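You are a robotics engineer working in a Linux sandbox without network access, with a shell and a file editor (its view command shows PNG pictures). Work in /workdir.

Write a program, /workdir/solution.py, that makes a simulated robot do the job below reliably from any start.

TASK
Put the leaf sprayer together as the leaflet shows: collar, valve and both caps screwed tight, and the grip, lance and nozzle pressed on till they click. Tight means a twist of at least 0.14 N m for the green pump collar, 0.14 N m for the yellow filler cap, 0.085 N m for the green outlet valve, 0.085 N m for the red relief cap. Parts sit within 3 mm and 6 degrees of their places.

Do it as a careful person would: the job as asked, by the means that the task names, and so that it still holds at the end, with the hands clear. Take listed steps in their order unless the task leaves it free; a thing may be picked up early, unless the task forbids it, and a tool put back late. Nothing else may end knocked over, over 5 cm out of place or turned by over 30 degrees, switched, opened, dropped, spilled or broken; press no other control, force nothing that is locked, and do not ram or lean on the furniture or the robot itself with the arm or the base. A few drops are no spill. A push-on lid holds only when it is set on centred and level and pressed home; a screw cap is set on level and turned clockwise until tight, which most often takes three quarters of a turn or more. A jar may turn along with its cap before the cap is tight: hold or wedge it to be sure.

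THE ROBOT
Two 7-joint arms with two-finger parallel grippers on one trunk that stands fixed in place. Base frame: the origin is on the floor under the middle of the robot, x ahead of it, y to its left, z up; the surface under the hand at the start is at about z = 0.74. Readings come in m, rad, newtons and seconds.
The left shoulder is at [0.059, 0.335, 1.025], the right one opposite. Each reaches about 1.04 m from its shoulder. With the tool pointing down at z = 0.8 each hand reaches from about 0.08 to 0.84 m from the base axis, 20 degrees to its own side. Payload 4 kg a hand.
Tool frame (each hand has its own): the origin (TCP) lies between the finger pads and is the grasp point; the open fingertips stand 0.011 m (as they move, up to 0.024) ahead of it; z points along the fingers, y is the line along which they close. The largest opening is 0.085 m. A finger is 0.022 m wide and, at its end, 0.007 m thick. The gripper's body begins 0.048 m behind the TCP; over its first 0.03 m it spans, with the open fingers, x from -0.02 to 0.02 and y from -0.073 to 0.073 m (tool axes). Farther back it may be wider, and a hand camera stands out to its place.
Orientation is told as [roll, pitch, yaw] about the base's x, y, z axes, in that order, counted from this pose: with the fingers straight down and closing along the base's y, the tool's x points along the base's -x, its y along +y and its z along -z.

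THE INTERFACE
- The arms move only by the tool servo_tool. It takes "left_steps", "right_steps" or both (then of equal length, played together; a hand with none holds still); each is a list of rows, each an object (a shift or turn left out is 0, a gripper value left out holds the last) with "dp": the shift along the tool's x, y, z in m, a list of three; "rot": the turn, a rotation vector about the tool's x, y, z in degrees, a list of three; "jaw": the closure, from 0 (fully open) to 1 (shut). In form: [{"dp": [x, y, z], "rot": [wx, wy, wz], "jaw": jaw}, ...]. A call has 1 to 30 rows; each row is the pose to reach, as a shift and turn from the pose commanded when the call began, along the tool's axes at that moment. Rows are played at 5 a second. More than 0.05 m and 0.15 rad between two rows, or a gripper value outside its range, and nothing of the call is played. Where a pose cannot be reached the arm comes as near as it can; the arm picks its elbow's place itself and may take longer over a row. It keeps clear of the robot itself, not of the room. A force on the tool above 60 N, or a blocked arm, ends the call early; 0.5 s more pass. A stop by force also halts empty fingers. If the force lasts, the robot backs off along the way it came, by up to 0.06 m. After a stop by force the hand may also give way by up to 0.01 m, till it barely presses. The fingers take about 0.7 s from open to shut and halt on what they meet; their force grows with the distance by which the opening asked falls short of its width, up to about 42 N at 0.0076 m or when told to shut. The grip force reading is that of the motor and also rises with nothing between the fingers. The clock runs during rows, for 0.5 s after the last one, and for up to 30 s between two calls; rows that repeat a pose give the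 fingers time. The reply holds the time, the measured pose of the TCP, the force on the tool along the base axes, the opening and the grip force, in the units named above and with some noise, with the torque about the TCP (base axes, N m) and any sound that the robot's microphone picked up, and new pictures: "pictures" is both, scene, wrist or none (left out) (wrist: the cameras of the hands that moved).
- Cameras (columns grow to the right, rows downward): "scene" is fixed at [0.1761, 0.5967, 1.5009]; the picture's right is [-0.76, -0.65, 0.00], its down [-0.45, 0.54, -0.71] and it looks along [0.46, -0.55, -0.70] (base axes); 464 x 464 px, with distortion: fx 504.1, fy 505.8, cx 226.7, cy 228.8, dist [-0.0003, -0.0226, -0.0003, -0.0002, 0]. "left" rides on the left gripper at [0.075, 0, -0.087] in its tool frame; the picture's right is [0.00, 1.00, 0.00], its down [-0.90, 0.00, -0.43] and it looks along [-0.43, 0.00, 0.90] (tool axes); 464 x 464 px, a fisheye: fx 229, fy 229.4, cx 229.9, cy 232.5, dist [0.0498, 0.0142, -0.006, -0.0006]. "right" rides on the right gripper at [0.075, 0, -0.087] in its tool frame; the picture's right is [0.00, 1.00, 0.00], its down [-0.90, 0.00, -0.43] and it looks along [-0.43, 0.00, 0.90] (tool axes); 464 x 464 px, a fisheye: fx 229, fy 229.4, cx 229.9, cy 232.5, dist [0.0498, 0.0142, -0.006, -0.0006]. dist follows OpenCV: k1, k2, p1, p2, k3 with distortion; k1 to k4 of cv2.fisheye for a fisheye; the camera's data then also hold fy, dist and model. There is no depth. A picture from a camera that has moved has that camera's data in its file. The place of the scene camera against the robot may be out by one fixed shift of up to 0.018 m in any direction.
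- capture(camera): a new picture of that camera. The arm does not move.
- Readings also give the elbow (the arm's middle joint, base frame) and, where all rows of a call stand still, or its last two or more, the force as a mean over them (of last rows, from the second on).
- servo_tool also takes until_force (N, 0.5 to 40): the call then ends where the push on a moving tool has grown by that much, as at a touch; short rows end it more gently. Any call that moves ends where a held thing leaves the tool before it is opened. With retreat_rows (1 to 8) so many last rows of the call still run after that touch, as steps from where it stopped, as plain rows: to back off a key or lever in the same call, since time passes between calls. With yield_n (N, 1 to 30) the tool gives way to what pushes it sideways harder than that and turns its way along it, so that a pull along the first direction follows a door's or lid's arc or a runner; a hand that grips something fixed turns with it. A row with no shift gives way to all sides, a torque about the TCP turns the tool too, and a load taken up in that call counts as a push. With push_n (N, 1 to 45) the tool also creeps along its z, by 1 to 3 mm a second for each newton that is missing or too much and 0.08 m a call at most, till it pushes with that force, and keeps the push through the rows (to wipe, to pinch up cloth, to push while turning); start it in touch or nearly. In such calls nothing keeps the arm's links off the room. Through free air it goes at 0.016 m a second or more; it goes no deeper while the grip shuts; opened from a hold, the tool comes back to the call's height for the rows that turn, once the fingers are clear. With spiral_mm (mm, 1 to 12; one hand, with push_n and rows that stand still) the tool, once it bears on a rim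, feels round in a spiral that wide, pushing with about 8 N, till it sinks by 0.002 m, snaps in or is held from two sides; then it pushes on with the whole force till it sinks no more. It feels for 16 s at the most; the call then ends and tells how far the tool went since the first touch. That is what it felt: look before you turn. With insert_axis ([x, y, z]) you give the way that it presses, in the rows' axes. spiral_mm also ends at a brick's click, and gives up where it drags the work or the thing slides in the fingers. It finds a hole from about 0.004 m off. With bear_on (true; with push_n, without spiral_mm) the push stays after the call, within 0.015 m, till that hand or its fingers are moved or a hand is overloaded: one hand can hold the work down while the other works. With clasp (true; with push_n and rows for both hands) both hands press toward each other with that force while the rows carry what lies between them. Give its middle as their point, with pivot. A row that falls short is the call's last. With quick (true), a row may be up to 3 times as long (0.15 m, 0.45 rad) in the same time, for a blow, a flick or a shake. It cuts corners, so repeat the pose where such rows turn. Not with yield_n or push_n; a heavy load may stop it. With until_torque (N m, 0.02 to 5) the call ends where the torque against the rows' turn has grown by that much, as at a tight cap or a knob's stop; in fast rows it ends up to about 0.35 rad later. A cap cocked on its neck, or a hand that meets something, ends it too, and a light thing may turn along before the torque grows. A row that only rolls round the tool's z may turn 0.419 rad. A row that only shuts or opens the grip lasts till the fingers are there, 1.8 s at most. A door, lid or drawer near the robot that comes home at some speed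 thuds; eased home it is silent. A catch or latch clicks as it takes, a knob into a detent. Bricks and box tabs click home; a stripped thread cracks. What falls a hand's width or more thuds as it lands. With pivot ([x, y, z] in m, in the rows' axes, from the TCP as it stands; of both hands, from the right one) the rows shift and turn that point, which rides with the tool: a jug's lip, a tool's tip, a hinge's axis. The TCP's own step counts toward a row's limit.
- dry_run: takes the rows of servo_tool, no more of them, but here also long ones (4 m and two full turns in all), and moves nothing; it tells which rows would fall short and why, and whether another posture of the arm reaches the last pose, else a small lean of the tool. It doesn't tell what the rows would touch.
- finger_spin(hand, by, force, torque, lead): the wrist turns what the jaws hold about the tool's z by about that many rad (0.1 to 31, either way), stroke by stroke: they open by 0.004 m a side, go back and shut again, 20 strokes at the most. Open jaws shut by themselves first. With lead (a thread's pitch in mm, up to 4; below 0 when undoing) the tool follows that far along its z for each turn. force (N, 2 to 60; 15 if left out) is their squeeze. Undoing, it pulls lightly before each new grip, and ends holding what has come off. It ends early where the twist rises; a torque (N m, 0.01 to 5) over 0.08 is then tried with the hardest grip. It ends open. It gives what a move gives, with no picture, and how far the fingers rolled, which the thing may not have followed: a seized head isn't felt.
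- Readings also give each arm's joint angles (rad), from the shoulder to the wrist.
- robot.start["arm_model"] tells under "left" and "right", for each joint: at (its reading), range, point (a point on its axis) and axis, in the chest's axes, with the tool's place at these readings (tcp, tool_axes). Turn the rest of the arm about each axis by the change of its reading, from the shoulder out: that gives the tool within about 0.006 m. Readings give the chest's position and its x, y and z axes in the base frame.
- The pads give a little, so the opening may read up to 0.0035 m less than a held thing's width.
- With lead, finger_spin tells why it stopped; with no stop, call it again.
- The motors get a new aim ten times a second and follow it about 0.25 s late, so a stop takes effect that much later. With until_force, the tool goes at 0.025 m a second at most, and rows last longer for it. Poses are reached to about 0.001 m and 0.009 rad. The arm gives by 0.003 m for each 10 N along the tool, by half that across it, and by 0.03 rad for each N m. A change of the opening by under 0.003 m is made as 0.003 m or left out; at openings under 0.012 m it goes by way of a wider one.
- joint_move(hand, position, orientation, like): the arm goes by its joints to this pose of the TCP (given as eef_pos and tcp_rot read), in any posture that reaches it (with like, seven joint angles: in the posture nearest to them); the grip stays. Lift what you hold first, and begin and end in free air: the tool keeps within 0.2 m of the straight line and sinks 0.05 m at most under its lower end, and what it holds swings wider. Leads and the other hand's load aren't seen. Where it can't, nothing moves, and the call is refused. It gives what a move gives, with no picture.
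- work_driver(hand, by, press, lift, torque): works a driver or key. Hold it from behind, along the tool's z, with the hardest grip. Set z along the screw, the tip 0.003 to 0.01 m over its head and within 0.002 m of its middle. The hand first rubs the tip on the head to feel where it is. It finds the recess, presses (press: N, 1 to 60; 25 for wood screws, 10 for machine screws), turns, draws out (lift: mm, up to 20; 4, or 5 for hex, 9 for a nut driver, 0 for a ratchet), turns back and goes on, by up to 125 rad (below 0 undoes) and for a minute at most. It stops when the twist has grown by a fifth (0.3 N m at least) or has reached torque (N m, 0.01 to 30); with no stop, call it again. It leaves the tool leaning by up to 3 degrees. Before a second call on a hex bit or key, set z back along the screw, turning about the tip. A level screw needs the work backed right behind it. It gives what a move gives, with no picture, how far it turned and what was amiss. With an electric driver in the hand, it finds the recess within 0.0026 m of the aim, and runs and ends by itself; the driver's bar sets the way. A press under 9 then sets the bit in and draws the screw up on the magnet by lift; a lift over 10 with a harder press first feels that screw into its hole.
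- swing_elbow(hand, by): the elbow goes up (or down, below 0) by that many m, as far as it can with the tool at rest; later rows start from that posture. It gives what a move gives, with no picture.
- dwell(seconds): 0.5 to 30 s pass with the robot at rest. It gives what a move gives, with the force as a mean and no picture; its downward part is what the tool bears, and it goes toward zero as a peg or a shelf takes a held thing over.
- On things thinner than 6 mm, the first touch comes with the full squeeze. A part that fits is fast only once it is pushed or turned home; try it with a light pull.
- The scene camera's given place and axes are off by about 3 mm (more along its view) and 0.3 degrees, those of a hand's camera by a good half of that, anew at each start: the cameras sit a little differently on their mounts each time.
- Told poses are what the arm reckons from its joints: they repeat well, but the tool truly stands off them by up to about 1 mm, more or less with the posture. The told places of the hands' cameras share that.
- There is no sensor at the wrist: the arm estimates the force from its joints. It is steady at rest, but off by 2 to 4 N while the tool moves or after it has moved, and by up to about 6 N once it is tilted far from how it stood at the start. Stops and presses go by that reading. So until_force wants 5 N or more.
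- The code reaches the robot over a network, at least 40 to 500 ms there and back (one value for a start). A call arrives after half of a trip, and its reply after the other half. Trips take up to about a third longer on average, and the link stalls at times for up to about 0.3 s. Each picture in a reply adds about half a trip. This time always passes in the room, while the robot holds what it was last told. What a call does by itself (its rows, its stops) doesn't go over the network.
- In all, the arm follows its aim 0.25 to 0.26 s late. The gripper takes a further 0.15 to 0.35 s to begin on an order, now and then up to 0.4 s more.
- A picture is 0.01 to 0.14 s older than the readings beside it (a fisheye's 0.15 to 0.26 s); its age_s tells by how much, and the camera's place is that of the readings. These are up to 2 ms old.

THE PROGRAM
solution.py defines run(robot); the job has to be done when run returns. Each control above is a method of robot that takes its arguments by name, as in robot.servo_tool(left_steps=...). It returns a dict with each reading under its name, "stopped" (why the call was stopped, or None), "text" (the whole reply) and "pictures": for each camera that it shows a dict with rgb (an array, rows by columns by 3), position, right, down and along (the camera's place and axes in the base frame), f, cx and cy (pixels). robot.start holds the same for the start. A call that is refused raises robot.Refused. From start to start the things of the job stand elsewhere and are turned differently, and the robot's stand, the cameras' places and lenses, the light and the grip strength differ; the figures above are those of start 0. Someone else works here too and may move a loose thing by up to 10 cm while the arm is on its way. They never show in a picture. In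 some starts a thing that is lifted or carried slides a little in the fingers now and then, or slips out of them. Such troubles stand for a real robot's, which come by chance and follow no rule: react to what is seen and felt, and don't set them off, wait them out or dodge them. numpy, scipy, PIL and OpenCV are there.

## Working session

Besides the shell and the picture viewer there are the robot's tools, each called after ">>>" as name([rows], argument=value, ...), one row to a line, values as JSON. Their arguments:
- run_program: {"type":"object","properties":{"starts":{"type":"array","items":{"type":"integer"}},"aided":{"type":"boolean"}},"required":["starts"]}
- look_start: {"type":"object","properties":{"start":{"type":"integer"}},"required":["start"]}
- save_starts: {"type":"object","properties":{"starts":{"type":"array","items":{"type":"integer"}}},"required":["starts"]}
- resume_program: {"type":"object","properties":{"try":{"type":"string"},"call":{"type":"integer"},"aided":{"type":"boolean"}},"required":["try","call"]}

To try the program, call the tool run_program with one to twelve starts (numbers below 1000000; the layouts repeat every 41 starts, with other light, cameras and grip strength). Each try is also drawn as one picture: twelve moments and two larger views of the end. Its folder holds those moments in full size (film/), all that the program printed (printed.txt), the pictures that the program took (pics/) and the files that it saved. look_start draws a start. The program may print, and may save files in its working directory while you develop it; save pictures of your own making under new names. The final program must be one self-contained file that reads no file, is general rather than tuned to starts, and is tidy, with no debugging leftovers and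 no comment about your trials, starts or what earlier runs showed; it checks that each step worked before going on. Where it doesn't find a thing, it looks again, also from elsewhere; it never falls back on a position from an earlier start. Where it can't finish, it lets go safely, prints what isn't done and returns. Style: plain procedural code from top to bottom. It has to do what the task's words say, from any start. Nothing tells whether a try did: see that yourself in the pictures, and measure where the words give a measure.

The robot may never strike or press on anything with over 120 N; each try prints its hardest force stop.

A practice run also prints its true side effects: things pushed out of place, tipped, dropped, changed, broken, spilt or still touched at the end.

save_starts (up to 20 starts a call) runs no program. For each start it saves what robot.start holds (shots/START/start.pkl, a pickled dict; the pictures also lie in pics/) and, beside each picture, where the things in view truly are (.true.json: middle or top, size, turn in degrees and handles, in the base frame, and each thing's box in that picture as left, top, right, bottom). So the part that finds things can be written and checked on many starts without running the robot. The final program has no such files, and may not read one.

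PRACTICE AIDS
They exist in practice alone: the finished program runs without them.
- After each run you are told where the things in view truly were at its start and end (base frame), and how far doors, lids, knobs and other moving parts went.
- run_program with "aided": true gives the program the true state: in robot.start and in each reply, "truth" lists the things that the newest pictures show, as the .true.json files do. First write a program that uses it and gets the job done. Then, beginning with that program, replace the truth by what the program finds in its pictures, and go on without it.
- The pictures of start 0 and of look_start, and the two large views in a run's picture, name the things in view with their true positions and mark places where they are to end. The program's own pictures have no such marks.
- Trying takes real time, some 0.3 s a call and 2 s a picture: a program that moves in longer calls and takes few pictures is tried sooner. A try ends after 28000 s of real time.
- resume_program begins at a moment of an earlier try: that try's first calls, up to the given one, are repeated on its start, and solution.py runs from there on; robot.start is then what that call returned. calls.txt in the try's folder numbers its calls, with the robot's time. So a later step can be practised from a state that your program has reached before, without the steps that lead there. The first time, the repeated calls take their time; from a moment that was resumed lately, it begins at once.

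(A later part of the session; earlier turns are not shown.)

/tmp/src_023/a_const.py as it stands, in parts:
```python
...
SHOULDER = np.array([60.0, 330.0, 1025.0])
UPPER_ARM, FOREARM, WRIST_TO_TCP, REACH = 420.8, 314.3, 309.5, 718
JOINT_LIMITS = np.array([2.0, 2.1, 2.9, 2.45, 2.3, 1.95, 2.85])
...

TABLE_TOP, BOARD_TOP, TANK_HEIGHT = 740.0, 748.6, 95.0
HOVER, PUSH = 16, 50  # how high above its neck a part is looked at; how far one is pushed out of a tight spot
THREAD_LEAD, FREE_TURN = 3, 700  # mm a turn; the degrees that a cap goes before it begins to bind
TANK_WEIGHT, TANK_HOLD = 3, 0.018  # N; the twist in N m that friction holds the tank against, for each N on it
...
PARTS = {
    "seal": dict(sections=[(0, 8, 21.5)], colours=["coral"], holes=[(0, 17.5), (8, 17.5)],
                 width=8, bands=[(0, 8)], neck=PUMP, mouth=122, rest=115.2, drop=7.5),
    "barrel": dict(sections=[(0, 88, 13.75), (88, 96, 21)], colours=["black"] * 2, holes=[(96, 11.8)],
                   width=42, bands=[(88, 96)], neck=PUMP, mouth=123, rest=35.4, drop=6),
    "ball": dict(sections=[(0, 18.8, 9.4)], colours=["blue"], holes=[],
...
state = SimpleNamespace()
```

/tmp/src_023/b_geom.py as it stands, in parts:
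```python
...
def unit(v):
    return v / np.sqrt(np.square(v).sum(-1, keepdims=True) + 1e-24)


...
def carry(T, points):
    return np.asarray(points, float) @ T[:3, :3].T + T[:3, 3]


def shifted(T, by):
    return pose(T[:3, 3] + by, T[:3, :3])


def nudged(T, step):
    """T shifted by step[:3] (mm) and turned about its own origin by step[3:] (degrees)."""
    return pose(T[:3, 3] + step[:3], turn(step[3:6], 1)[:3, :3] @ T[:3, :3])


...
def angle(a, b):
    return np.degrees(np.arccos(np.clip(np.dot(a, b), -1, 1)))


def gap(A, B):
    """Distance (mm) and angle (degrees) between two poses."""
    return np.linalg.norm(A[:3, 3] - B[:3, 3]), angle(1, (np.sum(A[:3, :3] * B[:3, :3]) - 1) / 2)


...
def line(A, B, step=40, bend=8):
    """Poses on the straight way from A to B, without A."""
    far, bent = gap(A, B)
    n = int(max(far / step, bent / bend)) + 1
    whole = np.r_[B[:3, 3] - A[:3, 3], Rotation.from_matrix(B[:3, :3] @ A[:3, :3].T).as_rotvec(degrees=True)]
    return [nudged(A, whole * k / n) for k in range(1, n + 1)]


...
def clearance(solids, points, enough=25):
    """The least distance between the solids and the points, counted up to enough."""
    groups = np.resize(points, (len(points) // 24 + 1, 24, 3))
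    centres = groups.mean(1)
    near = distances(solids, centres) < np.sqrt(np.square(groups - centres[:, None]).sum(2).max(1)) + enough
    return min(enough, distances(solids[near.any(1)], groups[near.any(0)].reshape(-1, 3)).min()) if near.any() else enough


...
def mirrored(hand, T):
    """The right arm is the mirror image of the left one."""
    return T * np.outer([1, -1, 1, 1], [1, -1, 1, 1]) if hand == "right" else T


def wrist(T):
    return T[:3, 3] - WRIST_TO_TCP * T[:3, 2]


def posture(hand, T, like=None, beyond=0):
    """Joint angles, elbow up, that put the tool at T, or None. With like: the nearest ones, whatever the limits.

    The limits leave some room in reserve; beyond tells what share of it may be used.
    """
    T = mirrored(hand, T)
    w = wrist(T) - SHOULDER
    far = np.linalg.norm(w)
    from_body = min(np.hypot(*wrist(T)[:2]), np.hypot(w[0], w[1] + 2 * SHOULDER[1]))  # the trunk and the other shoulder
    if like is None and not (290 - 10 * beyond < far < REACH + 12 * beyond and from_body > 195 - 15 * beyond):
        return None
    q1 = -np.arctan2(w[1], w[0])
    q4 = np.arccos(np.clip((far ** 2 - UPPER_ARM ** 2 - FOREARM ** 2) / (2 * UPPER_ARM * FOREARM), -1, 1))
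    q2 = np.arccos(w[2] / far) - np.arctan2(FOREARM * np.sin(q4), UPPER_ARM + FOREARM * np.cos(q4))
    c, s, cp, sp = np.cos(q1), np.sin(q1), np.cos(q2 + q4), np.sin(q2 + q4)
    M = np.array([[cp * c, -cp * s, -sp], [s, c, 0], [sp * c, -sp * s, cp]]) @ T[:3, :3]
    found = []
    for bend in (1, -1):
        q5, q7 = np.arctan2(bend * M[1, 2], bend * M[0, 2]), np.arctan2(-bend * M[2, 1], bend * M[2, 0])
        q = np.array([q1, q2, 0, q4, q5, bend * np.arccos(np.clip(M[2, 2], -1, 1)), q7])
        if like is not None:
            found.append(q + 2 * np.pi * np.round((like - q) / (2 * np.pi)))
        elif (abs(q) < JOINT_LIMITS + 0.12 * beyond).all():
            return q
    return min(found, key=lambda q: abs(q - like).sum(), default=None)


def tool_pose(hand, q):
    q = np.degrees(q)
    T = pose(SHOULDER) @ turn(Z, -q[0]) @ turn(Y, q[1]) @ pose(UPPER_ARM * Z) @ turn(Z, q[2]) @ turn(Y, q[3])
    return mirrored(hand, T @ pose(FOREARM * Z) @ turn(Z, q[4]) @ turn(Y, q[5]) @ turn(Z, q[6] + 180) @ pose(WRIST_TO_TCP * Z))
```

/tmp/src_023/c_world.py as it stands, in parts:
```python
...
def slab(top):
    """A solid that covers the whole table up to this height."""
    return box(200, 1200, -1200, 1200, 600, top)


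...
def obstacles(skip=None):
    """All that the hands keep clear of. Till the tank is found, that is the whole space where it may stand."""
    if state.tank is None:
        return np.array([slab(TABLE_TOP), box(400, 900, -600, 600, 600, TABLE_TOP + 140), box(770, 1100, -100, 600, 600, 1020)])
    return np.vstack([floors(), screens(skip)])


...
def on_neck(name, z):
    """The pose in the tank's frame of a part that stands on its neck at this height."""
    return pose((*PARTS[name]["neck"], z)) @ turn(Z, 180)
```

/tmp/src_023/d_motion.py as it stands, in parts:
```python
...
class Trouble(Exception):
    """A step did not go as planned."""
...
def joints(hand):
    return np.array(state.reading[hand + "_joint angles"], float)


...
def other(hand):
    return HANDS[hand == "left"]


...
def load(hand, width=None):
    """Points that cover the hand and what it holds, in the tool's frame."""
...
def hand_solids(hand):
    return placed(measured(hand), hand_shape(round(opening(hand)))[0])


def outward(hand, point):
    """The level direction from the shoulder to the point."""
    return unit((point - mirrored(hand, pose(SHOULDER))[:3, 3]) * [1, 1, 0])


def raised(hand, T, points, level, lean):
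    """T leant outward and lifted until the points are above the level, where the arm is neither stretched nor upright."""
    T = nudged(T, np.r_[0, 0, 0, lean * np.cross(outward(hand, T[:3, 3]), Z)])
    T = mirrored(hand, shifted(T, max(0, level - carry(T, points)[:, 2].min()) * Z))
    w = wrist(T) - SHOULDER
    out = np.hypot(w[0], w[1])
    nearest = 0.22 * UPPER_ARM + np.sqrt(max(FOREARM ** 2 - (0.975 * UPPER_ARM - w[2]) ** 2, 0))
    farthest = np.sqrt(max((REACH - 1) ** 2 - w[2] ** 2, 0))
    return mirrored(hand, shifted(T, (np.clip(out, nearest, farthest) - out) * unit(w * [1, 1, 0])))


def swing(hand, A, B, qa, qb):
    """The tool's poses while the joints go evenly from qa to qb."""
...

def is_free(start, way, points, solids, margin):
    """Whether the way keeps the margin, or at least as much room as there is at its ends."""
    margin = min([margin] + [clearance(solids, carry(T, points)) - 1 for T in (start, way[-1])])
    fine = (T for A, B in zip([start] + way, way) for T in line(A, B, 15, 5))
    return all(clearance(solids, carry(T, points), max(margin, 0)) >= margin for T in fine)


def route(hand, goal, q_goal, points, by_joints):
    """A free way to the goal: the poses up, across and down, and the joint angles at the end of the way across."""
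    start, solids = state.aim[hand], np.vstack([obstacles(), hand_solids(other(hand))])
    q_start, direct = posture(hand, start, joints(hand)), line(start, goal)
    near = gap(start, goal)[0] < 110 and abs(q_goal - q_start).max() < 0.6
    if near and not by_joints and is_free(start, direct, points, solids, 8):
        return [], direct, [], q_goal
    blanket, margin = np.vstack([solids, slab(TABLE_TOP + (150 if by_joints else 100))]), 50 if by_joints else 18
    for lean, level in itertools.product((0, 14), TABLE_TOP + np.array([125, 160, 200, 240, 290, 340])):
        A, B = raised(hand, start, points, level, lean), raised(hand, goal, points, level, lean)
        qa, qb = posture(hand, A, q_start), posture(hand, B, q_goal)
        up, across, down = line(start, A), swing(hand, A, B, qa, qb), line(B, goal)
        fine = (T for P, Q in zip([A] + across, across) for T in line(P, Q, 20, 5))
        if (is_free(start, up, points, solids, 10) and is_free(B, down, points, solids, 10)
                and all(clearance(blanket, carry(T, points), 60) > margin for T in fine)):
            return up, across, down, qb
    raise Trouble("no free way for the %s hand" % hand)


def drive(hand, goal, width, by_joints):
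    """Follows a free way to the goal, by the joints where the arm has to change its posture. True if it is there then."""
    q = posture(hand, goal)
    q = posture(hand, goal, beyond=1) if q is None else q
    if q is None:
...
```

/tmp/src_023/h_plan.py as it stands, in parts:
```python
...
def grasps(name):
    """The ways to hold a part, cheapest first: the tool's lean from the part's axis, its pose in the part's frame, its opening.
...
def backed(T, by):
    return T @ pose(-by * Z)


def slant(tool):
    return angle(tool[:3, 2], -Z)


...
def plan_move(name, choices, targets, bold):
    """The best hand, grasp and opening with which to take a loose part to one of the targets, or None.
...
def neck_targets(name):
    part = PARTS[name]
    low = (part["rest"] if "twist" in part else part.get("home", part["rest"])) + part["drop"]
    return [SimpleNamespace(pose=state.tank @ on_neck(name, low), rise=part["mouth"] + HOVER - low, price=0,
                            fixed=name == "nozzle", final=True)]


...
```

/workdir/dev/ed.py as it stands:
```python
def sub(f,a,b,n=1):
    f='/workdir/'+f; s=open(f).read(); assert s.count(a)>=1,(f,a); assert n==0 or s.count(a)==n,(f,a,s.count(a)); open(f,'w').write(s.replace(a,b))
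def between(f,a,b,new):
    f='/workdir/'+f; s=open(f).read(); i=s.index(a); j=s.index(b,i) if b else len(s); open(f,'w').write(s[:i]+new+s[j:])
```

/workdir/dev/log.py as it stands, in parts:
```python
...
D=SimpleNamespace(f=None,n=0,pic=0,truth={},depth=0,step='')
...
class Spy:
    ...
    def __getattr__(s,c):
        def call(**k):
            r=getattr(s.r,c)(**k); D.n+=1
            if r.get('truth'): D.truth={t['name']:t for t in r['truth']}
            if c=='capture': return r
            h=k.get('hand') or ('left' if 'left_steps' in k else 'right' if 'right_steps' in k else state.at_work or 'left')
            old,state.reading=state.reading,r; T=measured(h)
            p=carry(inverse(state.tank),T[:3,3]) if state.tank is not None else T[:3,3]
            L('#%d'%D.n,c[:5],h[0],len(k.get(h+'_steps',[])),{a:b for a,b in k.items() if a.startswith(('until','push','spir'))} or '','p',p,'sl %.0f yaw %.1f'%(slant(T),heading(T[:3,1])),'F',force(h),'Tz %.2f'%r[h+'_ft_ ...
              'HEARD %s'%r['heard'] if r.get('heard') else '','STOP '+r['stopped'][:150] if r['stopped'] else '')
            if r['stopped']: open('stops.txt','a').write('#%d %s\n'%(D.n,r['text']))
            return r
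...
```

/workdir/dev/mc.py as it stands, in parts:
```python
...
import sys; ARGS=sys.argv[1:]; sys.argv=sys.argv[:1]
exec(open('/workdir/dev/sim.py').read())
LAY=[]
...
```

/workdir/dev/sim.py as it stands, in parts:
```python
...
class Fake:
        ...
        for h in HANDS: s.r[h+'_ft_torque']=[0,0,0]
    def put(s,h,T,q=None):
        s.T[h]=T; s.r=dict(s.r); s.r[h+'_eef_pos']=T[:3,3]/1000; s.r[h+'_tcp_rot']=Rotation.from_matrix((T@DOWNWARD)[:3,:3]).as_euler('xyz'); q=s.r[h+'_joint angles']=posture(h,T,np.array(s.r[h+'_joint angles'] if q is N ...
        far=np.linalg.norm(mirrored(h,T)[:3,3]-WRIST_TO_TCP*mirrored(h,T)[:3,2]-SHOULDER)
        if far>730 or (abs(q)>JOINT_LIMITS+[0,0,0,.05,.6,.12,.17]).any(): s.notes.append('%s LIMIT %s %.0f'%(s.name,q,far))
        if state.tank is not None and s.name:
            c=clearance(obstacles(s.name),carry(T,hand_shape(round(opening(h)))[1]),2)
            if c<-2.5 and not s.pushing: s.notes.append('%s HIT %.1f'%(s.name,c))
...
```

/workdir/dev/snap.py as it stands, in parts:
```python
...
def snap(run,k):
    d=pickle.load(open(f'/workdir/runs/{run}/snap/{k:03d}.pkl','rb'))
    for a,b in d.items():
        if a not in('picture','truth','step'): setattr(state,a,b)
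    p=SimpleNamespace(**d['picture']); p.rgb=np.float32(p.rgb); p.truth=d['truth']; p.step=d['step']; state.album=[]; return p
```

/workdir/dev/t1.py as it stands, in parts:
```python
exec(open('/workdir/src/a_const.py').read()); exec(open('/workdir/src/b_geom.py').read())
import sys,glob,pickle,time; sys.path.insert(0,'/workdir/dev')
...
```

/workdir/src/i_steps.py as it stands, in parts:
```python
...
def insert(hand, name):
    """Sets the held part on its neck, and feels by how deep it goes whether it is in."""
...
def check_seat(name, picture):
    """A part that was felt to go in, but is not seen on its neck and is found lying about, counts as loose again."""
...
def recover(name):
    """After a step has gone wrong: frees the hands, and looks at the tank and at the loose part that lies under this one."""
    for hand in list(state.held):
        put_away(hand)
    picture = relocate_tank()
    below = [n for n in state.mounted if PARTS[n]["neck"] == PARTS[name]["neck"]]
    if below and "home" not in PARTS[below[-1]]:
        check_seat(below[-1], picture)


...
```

```bash
cd /workdir; cat runs/023_start47/stops.txt | cut -c1-400 | grep -n -i -B1 -A3 "leant\|60 N" | head -40; grep -n "TROUBLE" runs/023_start47/log.txt runs/023_start46/log.txt runs/023_start54/log.txt; cat runs/023_start47/printed.txt | tail -20
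```

```text
290-right_elbow: [0.2679, -0.2469, 1.381]
291:the right forearm leant on something, up to 20 N
292-chest position: [0.0002, -0.0, 1.0247]
293-chest axes: [[1.0, 0.0, 0.0], [0.0, 1.0, 0.0], [0.0, 0.0, 1.0]]
294:stops so far: 1, the hardest at 60 N
295:stopped (right hand): the force on the tool passed its limit at 60 N (the readings are from after the stop); the commanded pose is now the measured one
296-#525 time: 1249.6
297-left_eef_pos: [0.4788, 0.5596, 1.0001]
298-left_tcp_rot: [-0.002, 0.0, 1.573]
--
315-chest axes: [[1.0, 0.0, 0.0], [0.0, 1.0, 0.0], [0.0, 0.0, 1.0]]
316:stops so far: 1, the hardest at 60 N
317-stopped in row 16 (right hand): the force on the tool changed by as much as was asked; the commanded pose now lies on the row's line, as far along as the tool got
318-#528 time: 1258.8
319-left_eef_pos: [0.4785, 0.5599, 1.0001]
--
335-right joints allow a turn about the tool's z of: [5.585, -0.698]
336:the right wrist leant on something, up to 29 N
337-chest position: [0.0002, -0.0, 1.0247]
338-chest axes: [[1.0, 0.0, 0.0], [0.0, 1.0, 0.0], [0.0, 0.0, 1.0]]
339:stops so far: 2, the hardest at 60 N
340-stopped in row 21 (right hand): the arm was blocked; the commanded pose is now the measured one
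341-#571 time: 1384.6
342-left_eef_pos: [0.4788, 0.5596, 1.0001]
--
360-chest axes: [[1.0, 0.0, 0.0], [0.0, 1.0, 0.0], [0.0, 0.0, 1.0]]
361:stops so far: 2, the hardest at 60 N
362-stopped in row 16 (right hand): the force on the tool changed by as much as was asked; the commanded pose now lies on the row's line, as far along as the tool got
runs/023_start47/log.txt:145: 213.9  TROUBLE in take the collar is not where it was
runs/023_start47/log.txt:647: 864.3  TROUBLE in travel the right hand was stopped on its way
runs/023_start47/log.txt:648: 864.3  TROUBLE in insert the right hand was stopped on its way
runs/023_start47/log.txt:681: 903.2  TROUBLE in insert the valve has slipped
runs/023_start47/log.txt:901:1194.3  TROUBLE in take the nozzle lies otherwise than it seemed
runs/023_start47/log.txt:919:1217.4  TROUBLE in travel the right hand was stopped on its way
runs/023_start47/log.txt:920:1217.4  TROUBLE in take the right hand was stopped on its way
runs/023_start47/log.txt:950:1258.8  TROUBLE in travel the right hand was stopped on its way
runs/023_start47/log.txt:951:1258.8  TROUBLE in take the right hand was stopped on its way
runs/023_start46/log.txt:817: 844.1  TROUBLE in take the filter is not where it was
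runs/023_start46/log.txt:877: 918.5  TROUBLE in travel no free way for the right hand
runs/023_start46/log.txt:878: 918.5  TROUBLE in take no free way for the right hand
runs/023_start54/log.txt:285: 356.5  TROUBLE in take the grip lies otherwise than it seemed
runs/023_start54/log.txt:297: 366.1  TROUBLE in take the grip lies otherwise than it seemed
runs/023_start54/log.txt:309: 375.6  TROUBLE in take the grip lies otherwise than it seemed
runs/023_start54/log.txt:321: 383.5  TROUBLE in take the grip lies otherwise than it seemed
Trouble: the collar is not where it was
Trouble: the right hand was stopped on its way
Trouble: the valve has slipped
Trouble: the nozzle lies otherwise than it seemed
Trouble: the right hand was stopped on its way
Trouble: the right hand was stopped on its way
The sprayer is put together.
```

```bash
cd /workdir; sed -n 640,650p runs/023_start47/log.txt | cut -c1-260; sed -n 895,965p runs/023_start47/log.txt | cut -c1-240; echo; sed -n 862,900p runs/023_start46/log.txt | cut -c1-220
```

```text
 854.5  picture 112
 854.5  look_closely True sup 0.60 err [-2.4  0.8  0.5] tilt 93/94 cpu 0.4
 858.7  #372 servo r 10 {'until_force': 7} p [-103.7 -412.5   22.3] sl 25 yaw 151.2 F [-2.3  0.6  1.3] Tz -0.09 w 36.8 q [ 0.7  0.5  0.8 -0.3]  
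 860.3  #373 servo r 1  p [-103.9 -412.1   22.3] sl 25 yaw 151.1 F [-2.5  0.8  1.7] Tz -0.08 w 20.8 q [ 0.7  0.5  0.8 -0.3]  
 862.1 #374 servo r 4  p [-104.1 -412.6   57.4] sl 25 yaw 151.1 F [-2.4  1.5 -2. ] Tz -0.22 w 20.8 q [ 0.6  0.5  0.9 -0.5]  
 862.1 > insert right valve
 864.3  #375 servo r 27  p [-104.  -412.1  169.8] sl 25 yaw 151.0 F [ 0.   0.7 -0.8] Tz -0.05 w 0.0 q [ 0.4  0.6  1.1 -0.8]  STOP stopped in row 4 (right hand): the held thing left the tool; the commanded pose is now the measured one
 864.3  TROUBLE in travel the right hand was stopped on its way
 864.3  TROUBLE in insert the right hand was stopped on its way
 864.3 > recover valve
 864.3  > put_away right
1182.7 > take nozzle
1182.7  > park left
1189.7   #505 servo l 19  p [-305.   548.5  252.2] sl 0 yaw -180.0 F [ 1.5  0.1 -0.1] Tz -0.01 w 24.0 q [ 0.5 -0.3  1.3  2. ]  
1194.3  #506 servo r 17  p [ 138.9 -327.9   69.6] sl 22 yaw -101.8 F [ 0.4 -0.3 -0.2] Tz 0.08 w 40.4 q [1.2 0.3 1.7 0. ]  
1194.3  picture 154
1194.3  look_closely True sup 0.75 err [-0.3 -0.2 -0.2] tilt 90/90 yaw 78/78 cpu 1.8
1194.3  TROUBLE in take the nozzle lies otherwise than it seemed
1194.3 > recover nozzle
1194.3  > relocate_tank
1200.3   #508 servo r 18  p [ 108.5 -333.4  252.5] sl 22 yaw -101.7 F [ 0.3 -0.4 -1.6] Tz 0.07 w 40.4 q [ 1.   0.   2.1 -0.1]  
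1202.0   #509 servo r 3  p [ 100.2 -334.5  270.9] sl 21 yaw -101.8 F [-1.2  0.3 -0.3] Tz 0.07 w 40.4 q [ 0.9  0.   2.  -0.1]  
1204.7   #510 joint r 0  p [-14.1 -11.1 353.7] sl 0 yaw -70.2 F [-0.2 -0.7 -0.8] Tz 0.04 w 40.4 q [ 0.7 -0.   1.8 -0.1]  
1206.7   #511 servo r 5  p [-14.6 -11.  225.1] sl 0 yaw -70.2 F [-2.1  1.4  0. ] Tz 0.07 w 40.4 q [ 0.7 -0.   1.4 -0.1]  
1206.7   picture 155
1206.7   track_tank True sup 0.71 at [600.3 -55.  748.1] -18.1 err [-0.5 -0.2 -0.5] -0.1 cpu 0.2
1206.7  > check_seat filter
1206.7   track_tank True sup 0.71 at [600.3 -55.  748.1] -18.1 err [-0.5 -0.2 -0.5] -0.1 cpu 0.2
1206.7   look_at_seat True [-0.5  0.  -0. ] tilt 0.4 sup 0.84 TRUE seat [  1.2  -0.8 224.9] tilt 0 relyaw -2 cpu 0.0
1206.7 === MOUNT nozzle call 512
1206.7 plan_move right slant 22 lean 68 w 24+16 cpu 0.3
1206.7 > take nozzle
1212.2  #513 servo r 18  p [ 112.1 -327.   256.2] sl 21 yaw -101.7 F [ 0.1  1.2 -0.9] Tz 0.15 w 40.4 q [ 1.  -0.1  2.  -0.1]  
1213.6  #514 servo r 1  p [ 112.2 -326.5  256.2] sl 21 yaw -101.5 F [ 0.   1.2 -0.9] Tz 0.14 w 40.4 q [ 1.  -0.1  2.  -0.1]  
1217.4  #515 joint r 0  p [  83.9 -257.7  360.5] sl 12 yaw -94.8 F [1.  0.1 2.1] Tz -0.11 w 40.4 q [0.6 0.6 1.6 0. ]  STOP stopped (right hand): the force on the tool passed its limit at 60 N (the readings are from after the stop); the comm
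1217.4  TROUBLE in travel the right hand was stopped on its way
1217.4  TROUBLE in take the right hand was stopped on its way
1217.4 > recover nozzle
1217.4  > relocate_tank
1220.8   #516 servo r 11  p [-14.2 -10.4 224.5] sl 0 yaw -70.0 F [-0.3  0.  -0.9] Tz 0.09 w 40.4 q [0.7 0.4 1.4 0. ]  
1220.8   picture 156
1220.8   track_tank True sup 0.70 at [600.5 -55.  748. ] -18.1 err [-0.4 -0.3 -0.6] -0.1 cpu 0.2
1220.8  > check_seat filter
1220.8   track_tank True sup 0.70 at [600.5 -55.  748. ] -18.1 err [-0.4 -0.3 -0.6] -0.1 cpu 0.2
1220.8   look_at_seat True [-0.4  0.1  0. ] tilt 0.3 sup 0.84 TRUE seat [  1.2  -0.8 224.9] tilt 0 relyaw -2 cpu 0.0
1220.8 === MOUNT nozzle call 517
1220.8 plan_move right slant 10 lean 80 w 24+16 cpu 0.3
1220.8 > take nozzle
1227.3  #518 servo r 18  p [ 132.1 -327.9   72.9] sl 10 yaw -101.9 F [-0.2  0.5  0.4] Tz 0.14 w 40.4 q [1.  0.4 1.3 0.2]  
1227.3  picture 157
1227.3  look_closely True sup 0.81 err [-0.6 -0.1 -0.2] tilt 90/90 yaw 78/78 cpu 1.6
1232.9  #520 servo r 11 {'until_force': 7} p [ 124.1 -328.5   28.5] sl 10 yaw -101.9 F [-0.8  0.1 -0.9] Tz 0.09 w 40.4 q [1.  0.4 1.2 0.2]  
1234.7  #521 servo r 1  p [ 124.2 -328.5   28.9] sl 10 yaw -101.9 F [-0.8  0.  -0.9] Tz 0.09 w 23.2 q [1.  0.4 1.2 0.2]  
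1236.4 #522 servo r 4  p [ 123.8 -328.2   64.4] sl 10 yaw -101.9 F [-0.6 -0.7 -1.5] Tz -0.10 w 23.2 q [1.  0.5 1.3 0.2]  
1236.4 > insert right nozzle
1244.2  #523 servo r 30  p [ 40.7 -15.6 268.7] sl 80 yaw -3.0 F [-3.8  1.6  0.7] Tz -0.72 w 23.2 q [ 0.9 -0.3  1.3  2.3]  
1244.2  picture 158
1244.2  look_in_hand sup 0.60 moved [-1.1 -0.3  0.1] [-0.2 -0.   0. ] err [-0.8  2.5 -1.6] tilt 0/3 yaw 162/-107 | before err [-0.5  2.5 -0.5] tilt 0/3 yaw 162/-107
1244.2  track_tank True sup 0.47 at [600.5 -55.1 748.5] -18.1 err [-0.4 -0.3 -0.1] -0.1 cpu 0.3
1249.6  #525 servo r 16 {'until_force': 7} p [ 40.9 -15.6 239.8] sl 80 yaw -2.9 F [-3.6  2.8  0.1] Tz -0.68 w 23.2 q [ 1.  -0.3  1.3  2.3]  STOP stopped in row 16 (right hand): the force on the tool changed by as much as was asked; the comm
1249.6  lower z 229.6 cpu 0.0
1251.2 #526 servo r 1  p [ 40.9 -16.4 240.7] sl 80 yaw -3.0 F [-3.9  2.1  1.1] Tz -0.74 w 30.8 q [ 1.  -0.3  1.3  2.3]  
1253.0 #527 servo r 4  p [ 52.7 -59.2 248.2] sl 80 yaw -3.0 F [-4.8  2.8  1.6] Tz -0.97 w 30.8 q [ 1.  -0.3  1.3  2.3]  
1253.0 plan_move right slant 0 lean 0 w 24+16 cpu 0.4
1253.0 > take nozzle
1258.8  #528 servo r 23  p [ 12.6 -20.9 351.4] sl 2 yaw 71.2 F [-0.1  0.  -0.4] Tz 0.00 w 40.0 q [ 0.8 -0.1  1.9  2.4]  STOP stopped in row 21 (right hand): the arm was blocked; the commanded pose is now the measured one
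1258.8  TROUBLE in travel the right hand was stopped on its way
1258.8  TROUBLE in take the right hand was stopped on its way
1258.8 > recover nozzle
1258.8  > relocate_tank
1264.5   #529 servo r 20  p [-19.8 -33.2 218.7] sl 12 yaw -30.4 F [-1.2  1.   0.7] Tz -0.03 w 40.0 q [0.5 0.2 1.  0.7]  
1264.5   picture 159
1264.5   track_tank True sup 0.74 at [600.6 -57.  747.6] -18.3 err [-0.2 -0.3 -1. ] -0.3 cpu 0.2
1264.5  > check_seat filter
1264.5   track_tank True sup 0.74 at [600.6 -57.  747.6] -18.3 err [-0.2 -0.3 -1. ] -0.3 cpu 0.2
1264.5   look_at_seat False [-0.  -0.   1.7] tilt 0.1 sup 0.11 TRUE seat [ -0.1  -0.2 224.9] tilt 0 relyaw -4 cpu 0.0
1273.9   #531 servo r 26  p [  5.6 -41.9 261.6] sl 48 yaw -40.1 F [-3.   1.1 -0.8] Tz -0.53 w 40.0 q [ 0.3 -0.   0.   2.6]  
1273.9   picture 160
1273.9   look_at_seat False [-0.   0.   1.5] tilt 0.2 sup 0.14 TRUE seat [ -0.1  -0.2 224.9] tilt 0 relyaw -4 cpu 0.0
1276.2   #533 servo r 2  p [  5.9 -42.  261.6] sl 48 yaw -40.0 F [-3.3  1.4 -0.5] Tz -0.59 w 40.0 q [ 0.3 -0.   0.   2.6]  
1276.2   picture 161
1276.2   look_at_seat False [-0.1  0.2  1.3] tilt 0.4 sup 0.16 TRUE seat [ -0.1  -0.2 224.9] tilt 0 relyaw -4 cpu 0.0

 897.3  look_closely True sup 0.74 err [-0.3  0.6 -0.1] tilt 90/90 yaw 156/157 cpu 1.8
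 902.3  #496 servo r 11 {'until_force': 7} p [  87.1 -197.5   30.7] sl 22 yaw -23.2 F [-2.3  0.5  0.1] Tz 0.22 w 39.9 q [1.2 0.2 1.4 0.9]  
 903.7  #497 servo r 1  p [  87.2 -197.5   30.9] sl 22 yaw -23.2 F [-2.3  0.5  0.2] Tz 0.21 w 23.1 q [1.2 0.2 1.4 0.9]  
 905.1 #498 servo r 4  p [  87.5 -197.5   65.6] sl 22 yaw -23.2 F [0.3 1.3 1.1] Tz 0.10 w 23.1 q [1.1 0.2 1.4 0.9]  
 905.1 > insert right nozzle
 911.5  #499 servo r 24  p [ 40.4 -17.9 273.4] sl 68 yaw -6.9 F [ 1.   0.  -0.7] Tz -0.16 w 23.1 q [ 0.9 -0.5  1.1  1.9]  
 911.5  picture 148
 911.5  look_in_hand sup 0.59 moved [ 0.4 -0.2 -0.1] [-0.7 -0.   0.3] err [0.2 0.8 0.6] tilt 0/1 yaw 159/-112 | before err [0.4 0.6 0.2] tilt 0/1 yaw 160/-112
 911.5  track_tank True sup 0.60 at [651.3 -40.5 748.5] -19.5 err [-0.4  1.6 -0.1] 0.5 cpu 0.2
 915.8  #501 servo r 17 {'until_force': 7} p [ 40.8 -18.5 245.9] sl 68 yaw -6.0 F [ 0.9 -1.1  2.4] Tz -0.01 w 23.1 q [ 1.  -0.5  1.1  2. ]  STOP stopped in row 16 (right hand): the force on the tool changed by as much as
 915.8  lower z 233.2 cpu 0.0
 917.1 #502 servo r 1  p [ 40.7 -18.5 245.7] sl 68 yaw -6.0 F [ 0.9 -0.8  1.4] Tz -0.01 w 31.2 q [ 1.  -0.5  1.1  2. ]  
 918.5 #503 servo r 4  p [ 50.3 -58.5 262.7] sl 68 yaw -5.9 F [2.7 0.7 1.5] Tz 0.23 w 31.2 q [ 0.9 -0.5  1.2  2. ]  
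 918.5 plan_move right slant 16 lean 16 w 24+16 cpu 0.3
 918.5 > take nozzle
 918.5  TROUBLE in travel no free way for the right hand
 918.5  TROUBLE in take no free way for the right hand
 918.5 > recover nozzle
 918.5  > relocate_tank
 924.2   #504 servo r 19  p [-19.  -33.9 219.6] sl 12 yaw -30.4 F [-0.5  1.5  2.2] Tz -0.13 w 31.2 q [0.6 0.1 1.1 0.7]  
 924.2   picture 149
 924.2   track_tank True sup 0.66 at [651.7 -40.1 748.2] -19.7 err [-0.   0.9 -0.4] 0.3 cpu 0.2
 924.2  > check_seat filter
 924.2   track_tank True sup 0.66 at [651.7 -40.1 748.2] -19.7 err [-0.   0.9 -0.4] 0.3 cpu 0.2
 924.2   look_at_seat False [ 0.  -0.  -0.4] tilt 0.0 sup 0.17 TRUE seat [ -0.6   0.1 224.9] tilt 0 relyaw -97 cpu 0.0
 928.3   #506 servo r 11  p [  6.6 -43.1 262.1] sl 48 yaw -40.4 F [0.7 1.8 0.4] Tz -0.31 w 31.2 q [ 0.4 -0.   0.   0.7]  
 928.3   picture 150
 928.3   look_at_seat False [ 0.   0.1 -0.5] tilt 0.1 sup 0.18 TRUE seat [ -0.6   0.1 224.9] tilt 0 relyaw -97 cpu 0.0
 929.8   #508 servo r 2  p [  6.6 -43.  262.1] sl 48 yaw -40.4 F [0.7 1.7 0.4] Tz -0.31 w 31.2 q [ 0.4 -0.   0.1  0.7]  
 929.8   picture 151
 929.8   look_at_seat False [-0.   0.1 -1.1] tilt 0.2 sup 0.20 TRUE seat [ -0.6   0.1 224.9] tilt 0 relyaw -97 cpu 0.0
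 929.8   > search_round filter
 933.7    #510 servo r 14  p [ -6.5 -64.8 269.4] sl 24 yaw 30.7 F [-0.7  0.9  0.2] Tz -0.13 w 31.2 q [ 0.5 -0.2  0.8  1.6]  
 933.7    picture 152
 933.7    track_tank True sup 0.75 at [651.9 -40.1 748.7] -19.8 err [0.2 0.9 0.1] 0.2 cpu 0.2
 933.7    search_parts missing ['filter'] cpu 0.0
 939.1    #512 servo r 20  p [-33.4 -61.1 257.4] sl 33 yaw -119.6 F [ 0.   1.  -1.9] Tz -0.12 w 31.2 q [ 0.4  0.4  0.5 -0.8]  
 941.7    #513 servo r 10  p [-49.7 -60.2 254.3] sl 36 yaw 164.3 F [-0.1  1.6 -1.2] Tz -0.23 w 31.2 q [ 0.4  0.7  0.4 -1.6]  
 941.7    picture 153
```

```bash
cd /workdir; cat dev/snap.py; cat dev/step.py; ls dev
```

```text
exec(open('/workdir/dev/vt.py').read())
def snap(run,k):
    d=pickle.load(open(f'/workdir/runs/{run}/snap/{k:03d}.pkl','rb'))
    for a,b in d.items():
        if a not in('picture','truth','step'): setattr(state,a,b)
    p=SimpleNamespace(**d['picture']); p.rgb=np.float32(p.rgb); p.truth=d['truth']; p.step=d['step']; state.album=[]; return p
exec(open('/workdir/dev/events.py').read())
def step(run,name,k=0):
    d=pickle.load(open(f'/workdir/runs/{run}/snap/step_{name}_{k}.pkl','rb'))
    for a,b in d.items(): setattr(state,a,b)
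    state.album=[]; state.misses=getattr(state,"misses",{n:[] for n in PARTS})
a.png
b.png
cam.py
col.py
collect.py
drop.py
ds.py
e0.py
e1.py
e_all.py
e_close.py
e_round.py
e_survey.py
ed.py
events.py
exp.py
fake.py
final.py
idx.py
leaf.png
leaf_s.png
lib0.py
lib1.py
log.py
m0.png
m1.png
m2.png
mc.py
mc_push.py
mont.py
pics.py
ports.py
prof.py
ref.pkl
show.sh
sim.py
snap.py
step.py
t1.py
t10.py
t11.py
t12.py
t13.py
t14.py
t15.py
t16.py
t17.py
t2.py
t3.py
t4.py
t5.py
t6.py
t7.py
t8.py
t9.py
truth.py
up.py
vt.py
x1.py
x2.py
x3.py
```

```bash
cd /workdir; cat > /tmp/r46.py <<'EOF'
exec(open('/workdir/dev/snap.py').read())
np.set_printoptions(suppress=True, precision=1, linewidth=200)
p=snap('023_start46',148)
hand='right'; name='nozzle'
T=shifted(state.aim[hand],-27.5*Z); state.aim[hand]=backed(T,45); state.held={}
state.loose[name]=state.tank@on_neck(name,233.2)
state.reading=dict(state.reading); state.reading['right_grip_width']=0.031
plan=plan_move(name,grasps(name),neck_targets(name),False)
goal=backed(state.loose[name]@plan.grasp,45); q_goal=posture(hand,goal)
points=np.vstack([load(hand),load(hand,40)])
start, solids = state.aim[hand], np.vstack([obstacles(), hand_solids(other(hand))])
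q_start=posture(hand,start,joints(hand)); print(q_start,q_goal, wrist(start),wrist(goal), goal[:3,3])
blanket=np.vstack([solids, slab(TABLE_TOP + 100)])
print('ends',clearance(solids,carry(start,points)),clearance(solids,carry(goal,points)))
for lean, level in itertools.product((0, 14,28), TABLE_TOP + np.array([125, 160, 200, 240, 290, 340])):
    A, B = raised(hand, start, points, level, lean), raised(hand, goal, points, level, lean)
    qa, qb = posture(hand, A, q_start), posture(hand, B, q_goal)
    up, across, down = line(start, A), swing(hand, A, B, qa, qb), line(B, goal)
    fine = (T for P, Q in zip([A] + across, across) for T in line(P, Q, 20, 5))
    print(lean,level,is_free(start, up, points, solids, 10),is_free(B, down, points, solids, 10),round(min(clearance(blanket, carry(T, points), 60) for T in fine),1),A[:3,3]-start[:3,3],B[:3,3]-goal[:3,3],max(wrist(T)[2] for T in across).round())
EOF
python /tmp/r46.py
```

```text
[-0.1  0.9  0.   1.3 -1.2  1.4  2.1] [0.5 0.8 0.  0.6 0.2 1.5 2.3] [ 643.4 -398.7 1127.2] [ 588.6  -18.9 1361.9] [ 668.8  -47.9 1064.4]
ends 25 25
0 865.0 True True -4.4 [0. 0. 0.] [0. 0. 0.] 1362.0
0 900.0 True True -4.4 [0. 0. 0.] [0. 0. 0.] 1362.0
0 940.0 True True -4.4 [0. 0. 0.] [0. 0. 0.] 1362.0
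0 980.0 True True -4.4 [0. 0. 0.] [0. 0. 0.] 1362.0
0 1030.0 True True -3.3 [ 0.   0.  46.6] [0. 0. 0.] 1362.0
0 1080.0 True True 12.3 [ 0.   0.  96.6] [-3.6 -2.1 41.3] 1403.0
14 865.0 True True -3.1 [0. 0. 0.] [0. 0. 0.] 1338.0
14 900.0 True True -3.1 [0. 0. 0.] [0. 0. 0.] 1338.0
14 940.0 True True -3.1 [0. 0. 0.] [0. 0. 0.] 1338.0
14 980.0 True True -4.5 [ 0.   0.  11.1] [0. 0. 0.] 1338.0
14 1030.0 True True -4.1 [ 0.   0.  61.1] [0. 0. 0.] 1338.0
14 1080.0 True True 11.3 [  0.    0.  111.1] [ 0.   0.  45.2] 1384.0
28 865.0 True True -6.5 [0. 0. 0.] [0. 0. 0.] 1299.0
28 900.0 True True -6.5 [0. 0. 0.] [0. 0. 0.] 1299.0
28 940.0 True True -6.5 [0. 0. 0.] [0. 0. 0.] 1299.0
28 980.0 True True -5.0 [ 0.   0.  23.1] [0. 0. 0.] 1299.0
28 1030.0 True True -4.8 [ 0.   0.  73.1] [0. 0. 0.] 1299.0
28 1080.0 True True 11.7 [  0.    0.  123.1] [ 0.  0. 48.] 1347.0
```

```bash
cd /workdir; cat > /tmp/jm.py <<'EOF'
import glob,re,numpy as np
n=0;out=[]
for f in sorted(glob.glob('/workdir/runs/02[0-3]*/log.txt')+glob.glob('/workdir/runs/019*/log.txt')):
    L=[l for l in open(f) if re.search(r'#\d+ ',l)]
    for i,l in enumerate(L):
        if ' joint ' in l:
            n+=1
            t=float(l.split()[0])-float(L[i-1].split()[0])
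            g=lambda l:(re.search(r'p \[([^]]*)\]',l)[1].split(),re.search(r'sl (\d+)',l)[1],re.search(r' q \[([^]]*)\]',l)[1].split())
            a,b=g(L[i-1]),g(l)
            print(f.split('/')[-2],re.search(r'#\d+',l)[0],'%.1fs'%t,a,'->',b,'STOP'*('STOP' in l))
print(n)
EOF
python /tmp/jm.py | tr -d "'," > /tmp/jm.txt; tail -1 /tmp/jm.txt; awk 'NR%3==0' /tmp/jm.txt | cut -c1-150 | head -60; grep -c . /tmp/jm.txt; grep STOP /tmp/jm.txt; grep -h "refused" runs/0{19,2}*/log.txt | grep "in travel" | cut -c1-260
```

```text
24
019_start22 #473 7.0s ([83.6 -290.6 290.6] 22 [0.9 0.2 2.1 0.4]) -> ([39.9 -14.8 309.7] 68 [0.7 -0. 1.3 2.]) 
019_start7 #21 9.2s ([-4.8 147.5 188.2] 10 [-1.2 1.6 1.6 -0.]) -> ([-152.5 8.3 290.9] 12 [0.6 0. 1.3 -1.7]) 
020_start15 #97 2.6s ([-126.2 710.4 254.] 0 [0.5 0.6 1.3 0.8]) -> ([-128. 710.2 251.8] 0 [0.4 0. 1.3 0.5]) 
020_start34 #69 1.3s ([-124.7 -511. 250.2] 0 [0.5 -0.2 1.3 -0.8]) -> ([-126.6 -510.2 252.3] 0 [0.4 0. 1.3 -0.7]) 
021_start25 #390 7.6s ([-243. -38. 308.3] 88 [1.1 1.4 0.4 3.]) -> ([-197.3 17.6 306.1] 0 [0.4 0. 1.4 2.4]) 
022_start31 #472 2.0s ([-233.6 38.8 261.] 34 [0.6 0.5 1.4 -1.9]) -> ([-234.2 40. 260.3] 34 [0.6 0. 1.5 -2.1]) 
023_start47 #2 8.2s ([-155.5 368.8 336.] 0 [-0.8 1.4 1.7 2.4]) -> ([-147. 607.8 251.] 0 [0.4 -0. 1.3 2.1]) 
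023_start53 #183 2.5s ([-175.9 93. 271.5] 37 [1. -0.7 2. 1.2]) -> ([-223.4 99.8 269.2] 41 [1. -0.2 2.1 1.4]) 
25
023_start47 #515 3.8s ([112.2 -326.5 256.2] 21 [1. -0.1 2. -0.1]) -> ([83.9 -257.7 360.5] 12 [0.6 0.6 1.6 0.]) STOP
1079.2  TROUBLE in travel the robot refused a move (it found no way there; nothing moved)
  33.8  TROUBLE in travel the robot refused a move (it found no way there; nothing moved)
  32.0  TROUBLE in travel the robot refused a move (it found no way there; nothing moved)
 492.2  TROUBLE in travel the robot refused a move (it found no way there; nothing moved)
 941.1  TROUBLE in travel the robot refused a move (it found no way there; nothing moved)
 383.1  TROUBLE in travel the robot refused a move (it found no way there; nothing moved)
 387.9   TROUBLE in travel the robot refused a move (it found no way there; nothing moved)
 390.3  TROUBLE in travel the robot refused a move (it found no way there; nothing moved)
 395.1   TROUBLE in travel the robot refused a move (it found no way there; nothing moved)
 400.0   TROUBLE in travel the robot refused a move (it found no way there; nothing moved)
```

```bash
cd /workdir; cat > /tmp/e1.py <<'EOF'
import sys; sys.path.insert(0,'/workdir/dev')
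from ed import *
sub('src/a_const.py','''TABLE_TOP, BOARD_TOP, TANK_HEIGHT = 740.0, 748.6, 95.0
''','''TABLE_TOP, BOARD_TOP, TANK_HEIGHT = 740.0, 748.6, 95.0
SHELF_FRONT, SHELF_BOTTOM = 555, 1450  # no nearer and no lower than this are the shelf and the lamp over the table
''')
sub('src/b_geom.py','''def posture(hand, T, like=None, beyond=0):''','''def headroom(T):
    """How far the middle of the wrist is from what hangs over the table."""
    x, _, z = wrist(T)
    return np.hypot(max(SHELF_FRONT - x, 0), max(SHELF_BOTTOM - z, 0))


def posture(hand, T, like=None, beyond=0):''')
sub('src/b_geom.py','''    if like is None and not (290 - 10 * beyond < far < REACH + 12 * beyond and from_body > 195 - 15 * beyond):
        return None
''','''    roomy = from_body > 195 - 15 * beyond and headroom(T) > 70 - 8 * beyond
    if like is None and not (roomy and 290 - 10 * beyond < far < REACH + 12 * beyond):
        return None
''')
between('src/d_motion.py','def raised(','def is_free(','''def raised(hand, T, points, level, lean=-90):
    """T with at least this lean outward and the points above the level, where the arm is neither stretched nor upright."""
    ahead = outward(hand, T[:3, 3])
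    T = nudged(T, np.r_[0, 0, 0, max(0, lean - 90 + angle(T[:3, 2], ahead)) * np.cross(ahead, Z)])
    T = mirrored(hand, shifted(T, max(0, level - carry(T, points)[:, 2].min()) * Z))
    w = wrist(T) - SHOULDER
    out = np.hypot(w[0], w[1])
    nearest = 0.22 * UPPER_ARM + np.sqrt(max(FOREARM ** 2 - (0.975 * UPPER_ARM - w[2]) ** 2, 0))
    farthest = np.sqrt(max((REACH - 1) ** 2 - w[2] ** 2, 0))
    return mirrored(hand, shifted(T, (np.clip(out, nearest, farthest) - out) * unit(w * [1, 1, 0])))


def swing(hand, A, qa, qb):
    """The tool's poses after A while the joints go evenly from qa to qb, without the last one."""
    n = int(abs(qb - qa).max() / 0.02) + 2
    off = A[:3, 3] - tool_pose(hand, qa)[:3, 3]
    return [shifted(tool_pose(hand, qa + (qb - qa) * k / n), off * (1 - k / n)) for k in range(1, n)]


def thinned(start, poses):
    """As few of the poses as will do for rows."""
    way, last = [], start
    for T, following in zip(poses, poses[1:]):
        far, bent = gap(last, following)
        if far > 42 or bent > 7.8:
            way, last = way + line(last, T, 45, 8.2), T
    return way + line(last, poses[-1], 45, 8.2)


''')
between('src/d_motion.py','    blanket, margin = np.vstack','    raise Trouble("no free way','''    blanket, margin = np.vstack([solids, slab(TABLE_TOP + (150 if by_joints else 100))]), 50 if by_joints else 18
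    overhead = min(80 if by_joints else 64, headroom(start) - 1, headroom(goal) - 1)
    limits, levels = np.max(np.abs([JOINT_LIMITS, q_start, q_goal]), 0), TABLE_TOP + np.array([125, 160, 200, 240, 290, 340])
    for beyond, lean, level in itertools.product((0.04, np.inf), (-90, 0, 14, 28), levels):
        A, B = raised(hand, start, points, level, lean), raised(hand, goal, points, level, lean)
        qa, qb = posture(hand, A, q_start), posture(hand, B, q_goal)
        if (np.abs([qa, qb]) > limits + beyond).any():
            continue
        across = [T if by_joints else raised(hand, T, points, level) for T in swing(hand, A, qa, qb)]
        up, across, down = line(start, A), thinned(A, across + [B]), line(B, goal)
        fine = (T for P, Q in zip([A] + across, across) for T in line(P, Q, 20, 5))
        if (min(map(headroom, up + across + down)) > overhead
                and is_free(start, up, points, solids, 10) and is_free(B, down, points, solids, 10)
                and all(clearance(blanket, carry(T, points), 60) > margin for T in fine)):
            return up, across, down, qb
''')
sub('src/i_steps.py','''    if below and "home" not in PARTS[below[-1]]:
        check_seat(below[-1], picture)''','''    covered = name in state.loose and gap(state.loose[name], state.tank @ on_neck(name, PARTS[name]["rest"]))[0] < 12
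    if below and "home" not in PARTS[below[-1]] and not covered:
        check_seat(below[-1], picture)''')
sub('dev/log.py','''            if r['stopped']: open(''','''            for l in r['text'].split('\\n'):
                if 'leant' in l: L('LEANT',l); print('#%d'%D.n,l)
            if headroom(T)<62: L('HEADROOM %.0f'%headroom(T))
            if r['stopped']: open(''')
sub('dev/sim.py','''        if state.tank is not None and s.name:''','''        if headroom(T)<63: s.notes.append('%s HEAD %.0f'%(s.name,headroom(T)))
        if state.tank is not None and s.name:''')
sub('dev/sim.py','''    def put(s,h,T,q=None):
''','''    def put(s,h,T,q=None):
        if q is None:
            q0=posture(h,s.T[h],np.array(s.r[h+'_joint angles'])); dq=abs(posture(h,T,q0)-q0).max()
            if dq>.6: s.notes.append('%s WHIRL %.1f'%(s.name,dq))
''')
EOF
python /tmp/e1.py; cat >> /tmp/r46.py <<'EOF'
EOF
sed -i '/^for lean, level/,$d' /tmp/r46.py; cat >> /tmp/r46.py <<'EOF'
state.reading['right_joint angles']=q_start
import time; t=time.time()
up,across,down,q=route(hand,goal,q_goal,points,False); print(time.time()-t)
q=q_start
for T in up+across+down:
    q=posture(hand,T,q); print(T[:3,3],round(slant(T)),q,round(headroom(T)),round(clearance(solids,carry(T,points),60)))
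EOF
python /tmp/r46.py
```

```text
[-0.1  0.9  0.   1.3 -1.2  1.4  2.1] [0.5 0.8 0.  0.6 0.2 1.5 2.3] [ 643.4 -398.7 1127.2] [ 588.6  -18.9 1361.9] [ 668.8  -47.9 1064.4]
ends 25 25
0.2706034183502197
[ 678.4 -113.8 1034.6] 68 [-0.1  0.8  0.   1.2 -1.2  1.4  2.1] 299 32
[ 678.4 -113.8 1057.9] 68 [-0.1  0.8  0.   1.2 -1.2  1.4  2. ] 276 41
[ 666.4 -100.4 1052.1] 64 [-0.1  0.8  0.   1.2 -1.1  1.4  2. ] 263 26
[ 655.3  -89.3 1053.1] 60 [-0.   0.8  0.   1.1 -1.1  1.4  2. ] 242 20
[ 645.5  -80.4 1054.9] 56 [-0.   0.8  0.   1.1 -1.   1.5  2. ] 221 21
[ 637.1  -73.5 1056.4] 52 [ 0.   0.8  0.   1.  -0.9  1.5  2. ] 201 24
[ 630.3  -68.4 1057.7] 47 [ 0.1  0.8  0.   1.  -0.8  1.5  2. ] 182 26
[ 625.2  -64.7 1058.8] 43 [ 0.1  0.8  0.   0.9 -0.7  1.5  2. ] 165 29
[ 621.7  -62.2 1059.5] 38 [ 0.1  0.8  0.   0.9 -0.7  1.6  2. ] 148 31
[ 619.7  -60.4 1060.1] 33 [ 0.2  0.8  0.   0.8 -0.6  1.6  2. ] 130 33
[ 620.3  -59.6 1060.1] 27 [ 0.2  0.8  0.   0.7 -0.5  1.6  2.1] 115 33
[ 623.3  -59.3 1059.8] 22 [ 0.3  0.8  0.   0.7 -0.4  1.7  2.1] 102 31
[ 628.2  -59.  1059. ] 16 [ 0.3  0.8  0.   0.6 -0.3  1.7  2.1] 93 28
[ 634.9  -58.4 1057.8] 11 [ 0.4  0.8  0.   0.6 -0.2  1.7  2.2] 88 24
[ 642.8  -57.2 1056.3] 7 [ 0.4  0.8  0.   0.6 -0.1  1.6  2.2] 86 21
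[ 651.4  -55.1 1056.2] 7 [0.4 0.8 0.  0.6 0.  1.6 2.2] 86 20
[ 660.3  -52.  1056.2] 11 [0.5 0.8 0.  0.6 0.1 1.6 2.3] 90 19
[ 668.8  -47.9 1064.4] 16 [0.5 0.8 0.  0.6 0.2 1.5 2.3] 88 27
[ 668.8  -47.9 1064.4] 16 [0.5 0.8 0.  0.6 0.2 1.5 2.3] 88 27
```

```bash
cd /workdir; export OMP_NUM_THREADS=1 OPENBLAS_NUM_THREADS=1; (nohup python dev/sim.py $(seq 0 40) > /tmp/sim_a.txt 2>&1 &); sed -n 272,335p runs/023_start54/log.txt | grep -v "#" | cut -c1-200; python dev/pics.py "023_start54:look_closely.*tilt (33|53|36)/3"
```

```text
 346.0   picture 50
 346.0   track_tank True sup 0.76 at [654.  -97.4 748.9] -2.6 err [-0.4  1.1  0.3] 0.4 cpu 0.1
 346.0   tank_follows 3.1 turned 724 rel (17.0, -93.0, 104.9) cpu 0.1
 350.5 === MOUNT grip call 162
 350.5 plan_move right slant 28 lean 34 w 40+16 cpu 2.3
 350.5 > take grip
 356.5  picture 51
 356.5  look_closely True sup 0.62 err [ 2.6  0.5 -1.2] tilt 33/3 cpu 0.4
 356.5  TROUBLE in take the grip lies otherwise than it seemed
 356.5 > recover grip
 356.5  > relocate_tank
 360.2   picture 52
 360.2   track_tank True sup 0.90 at [653.7 -98.1 748.6] -2.7 err [-0.6  0.4  0. ] 0.3 cpu 0.1
 360.2 === MOUNT grip call 166
 360.2 plan_move right slant 25 lean 16 w 40+16 cpu 2.0
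 360.2 > take grip
 366.1  picture 53
 366.1  look_closely True sup 0.50 err [3.8 1.6 0.9] tilt 53/3 cpu 0.5
 366.1  TROUBLE in take the grip lies otherwise than it seemed
 366.1 > recover grip
 366.1  > relocate_tank
 370.5   picture 54
 370.5   track_tank True sup 0.90 at [653.5 -98.1 748.7] -2.6 err [-0.8  0.4  0.1] 0.4 cpu 0.1
 370.5 === MOUNT grip call 170
 370.5 plan_move right slant 28 lean 34 w 40+16 cpu 1.7
 370.5 > take grip
 375.6  picture 55
 375.6  look_closely True sup 0.68 err [2.9 0.5 0.2] tilt 36/3 cpu 0.4
 375.6  TROUBLE in take the grip lies otherwise than it seemed
 375.6 > recover grip
 375.6  > relocate_tank
 379.4   picture 56
 379.4   track_tank True sup 0.91 at [653.8 -98.2 748.3] -2.7 err [-0.6  0.3 -0.3] 0.3 cpu 0.1
 379.4 === MOUNT grip call 174
 379.4 plan_move right slant 21 lean 16 w 40+16 cpu 0.5
 379.4 > take grip
 383.5  picture 57
 383.5  look_closely True sup 0.82 err [-0.9  0.6 -0.9] tilt 0/3 cpu 0.5
 383.5  TROUBLE in take the grip lies otherwise than it seemed
 383.5 > recover grip
 383.5  > relocate_tank
 387.4   picture 58
 387.4   track_tank True sup 0.91 at [653.6 -98.5 748.5] -2.7 err [-0.7  0.  -0.1] 0.3 cpu 0.1
 387.4 === MOUNT grip call 178
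 387.4 plan_move left slant 8 lean 8 w 40+16 cpu 0.2
 387.4 > take grip
 387.4  > park right
 396.8  picture 59
 396.8  look_closely True sup 0.82 err [ 1.4 -0.4 -0.6] tilt 5/3 cpu 0.2
023_start54 51 356.5  look_closely True sup 0.62 err [ 2.6  0.5 -1.2] tilt 33/3 cpu 0.4
023_start54 53 366.1  look_closely True sup 0.50 err [3.8 1.6 0.9] tilt 53/3 cpu 0.5
023_start54 55 375.6  look_closely True sup 0.68 err [2.9 0.5 0.2] tilt 36/3 cpu 0.4
```

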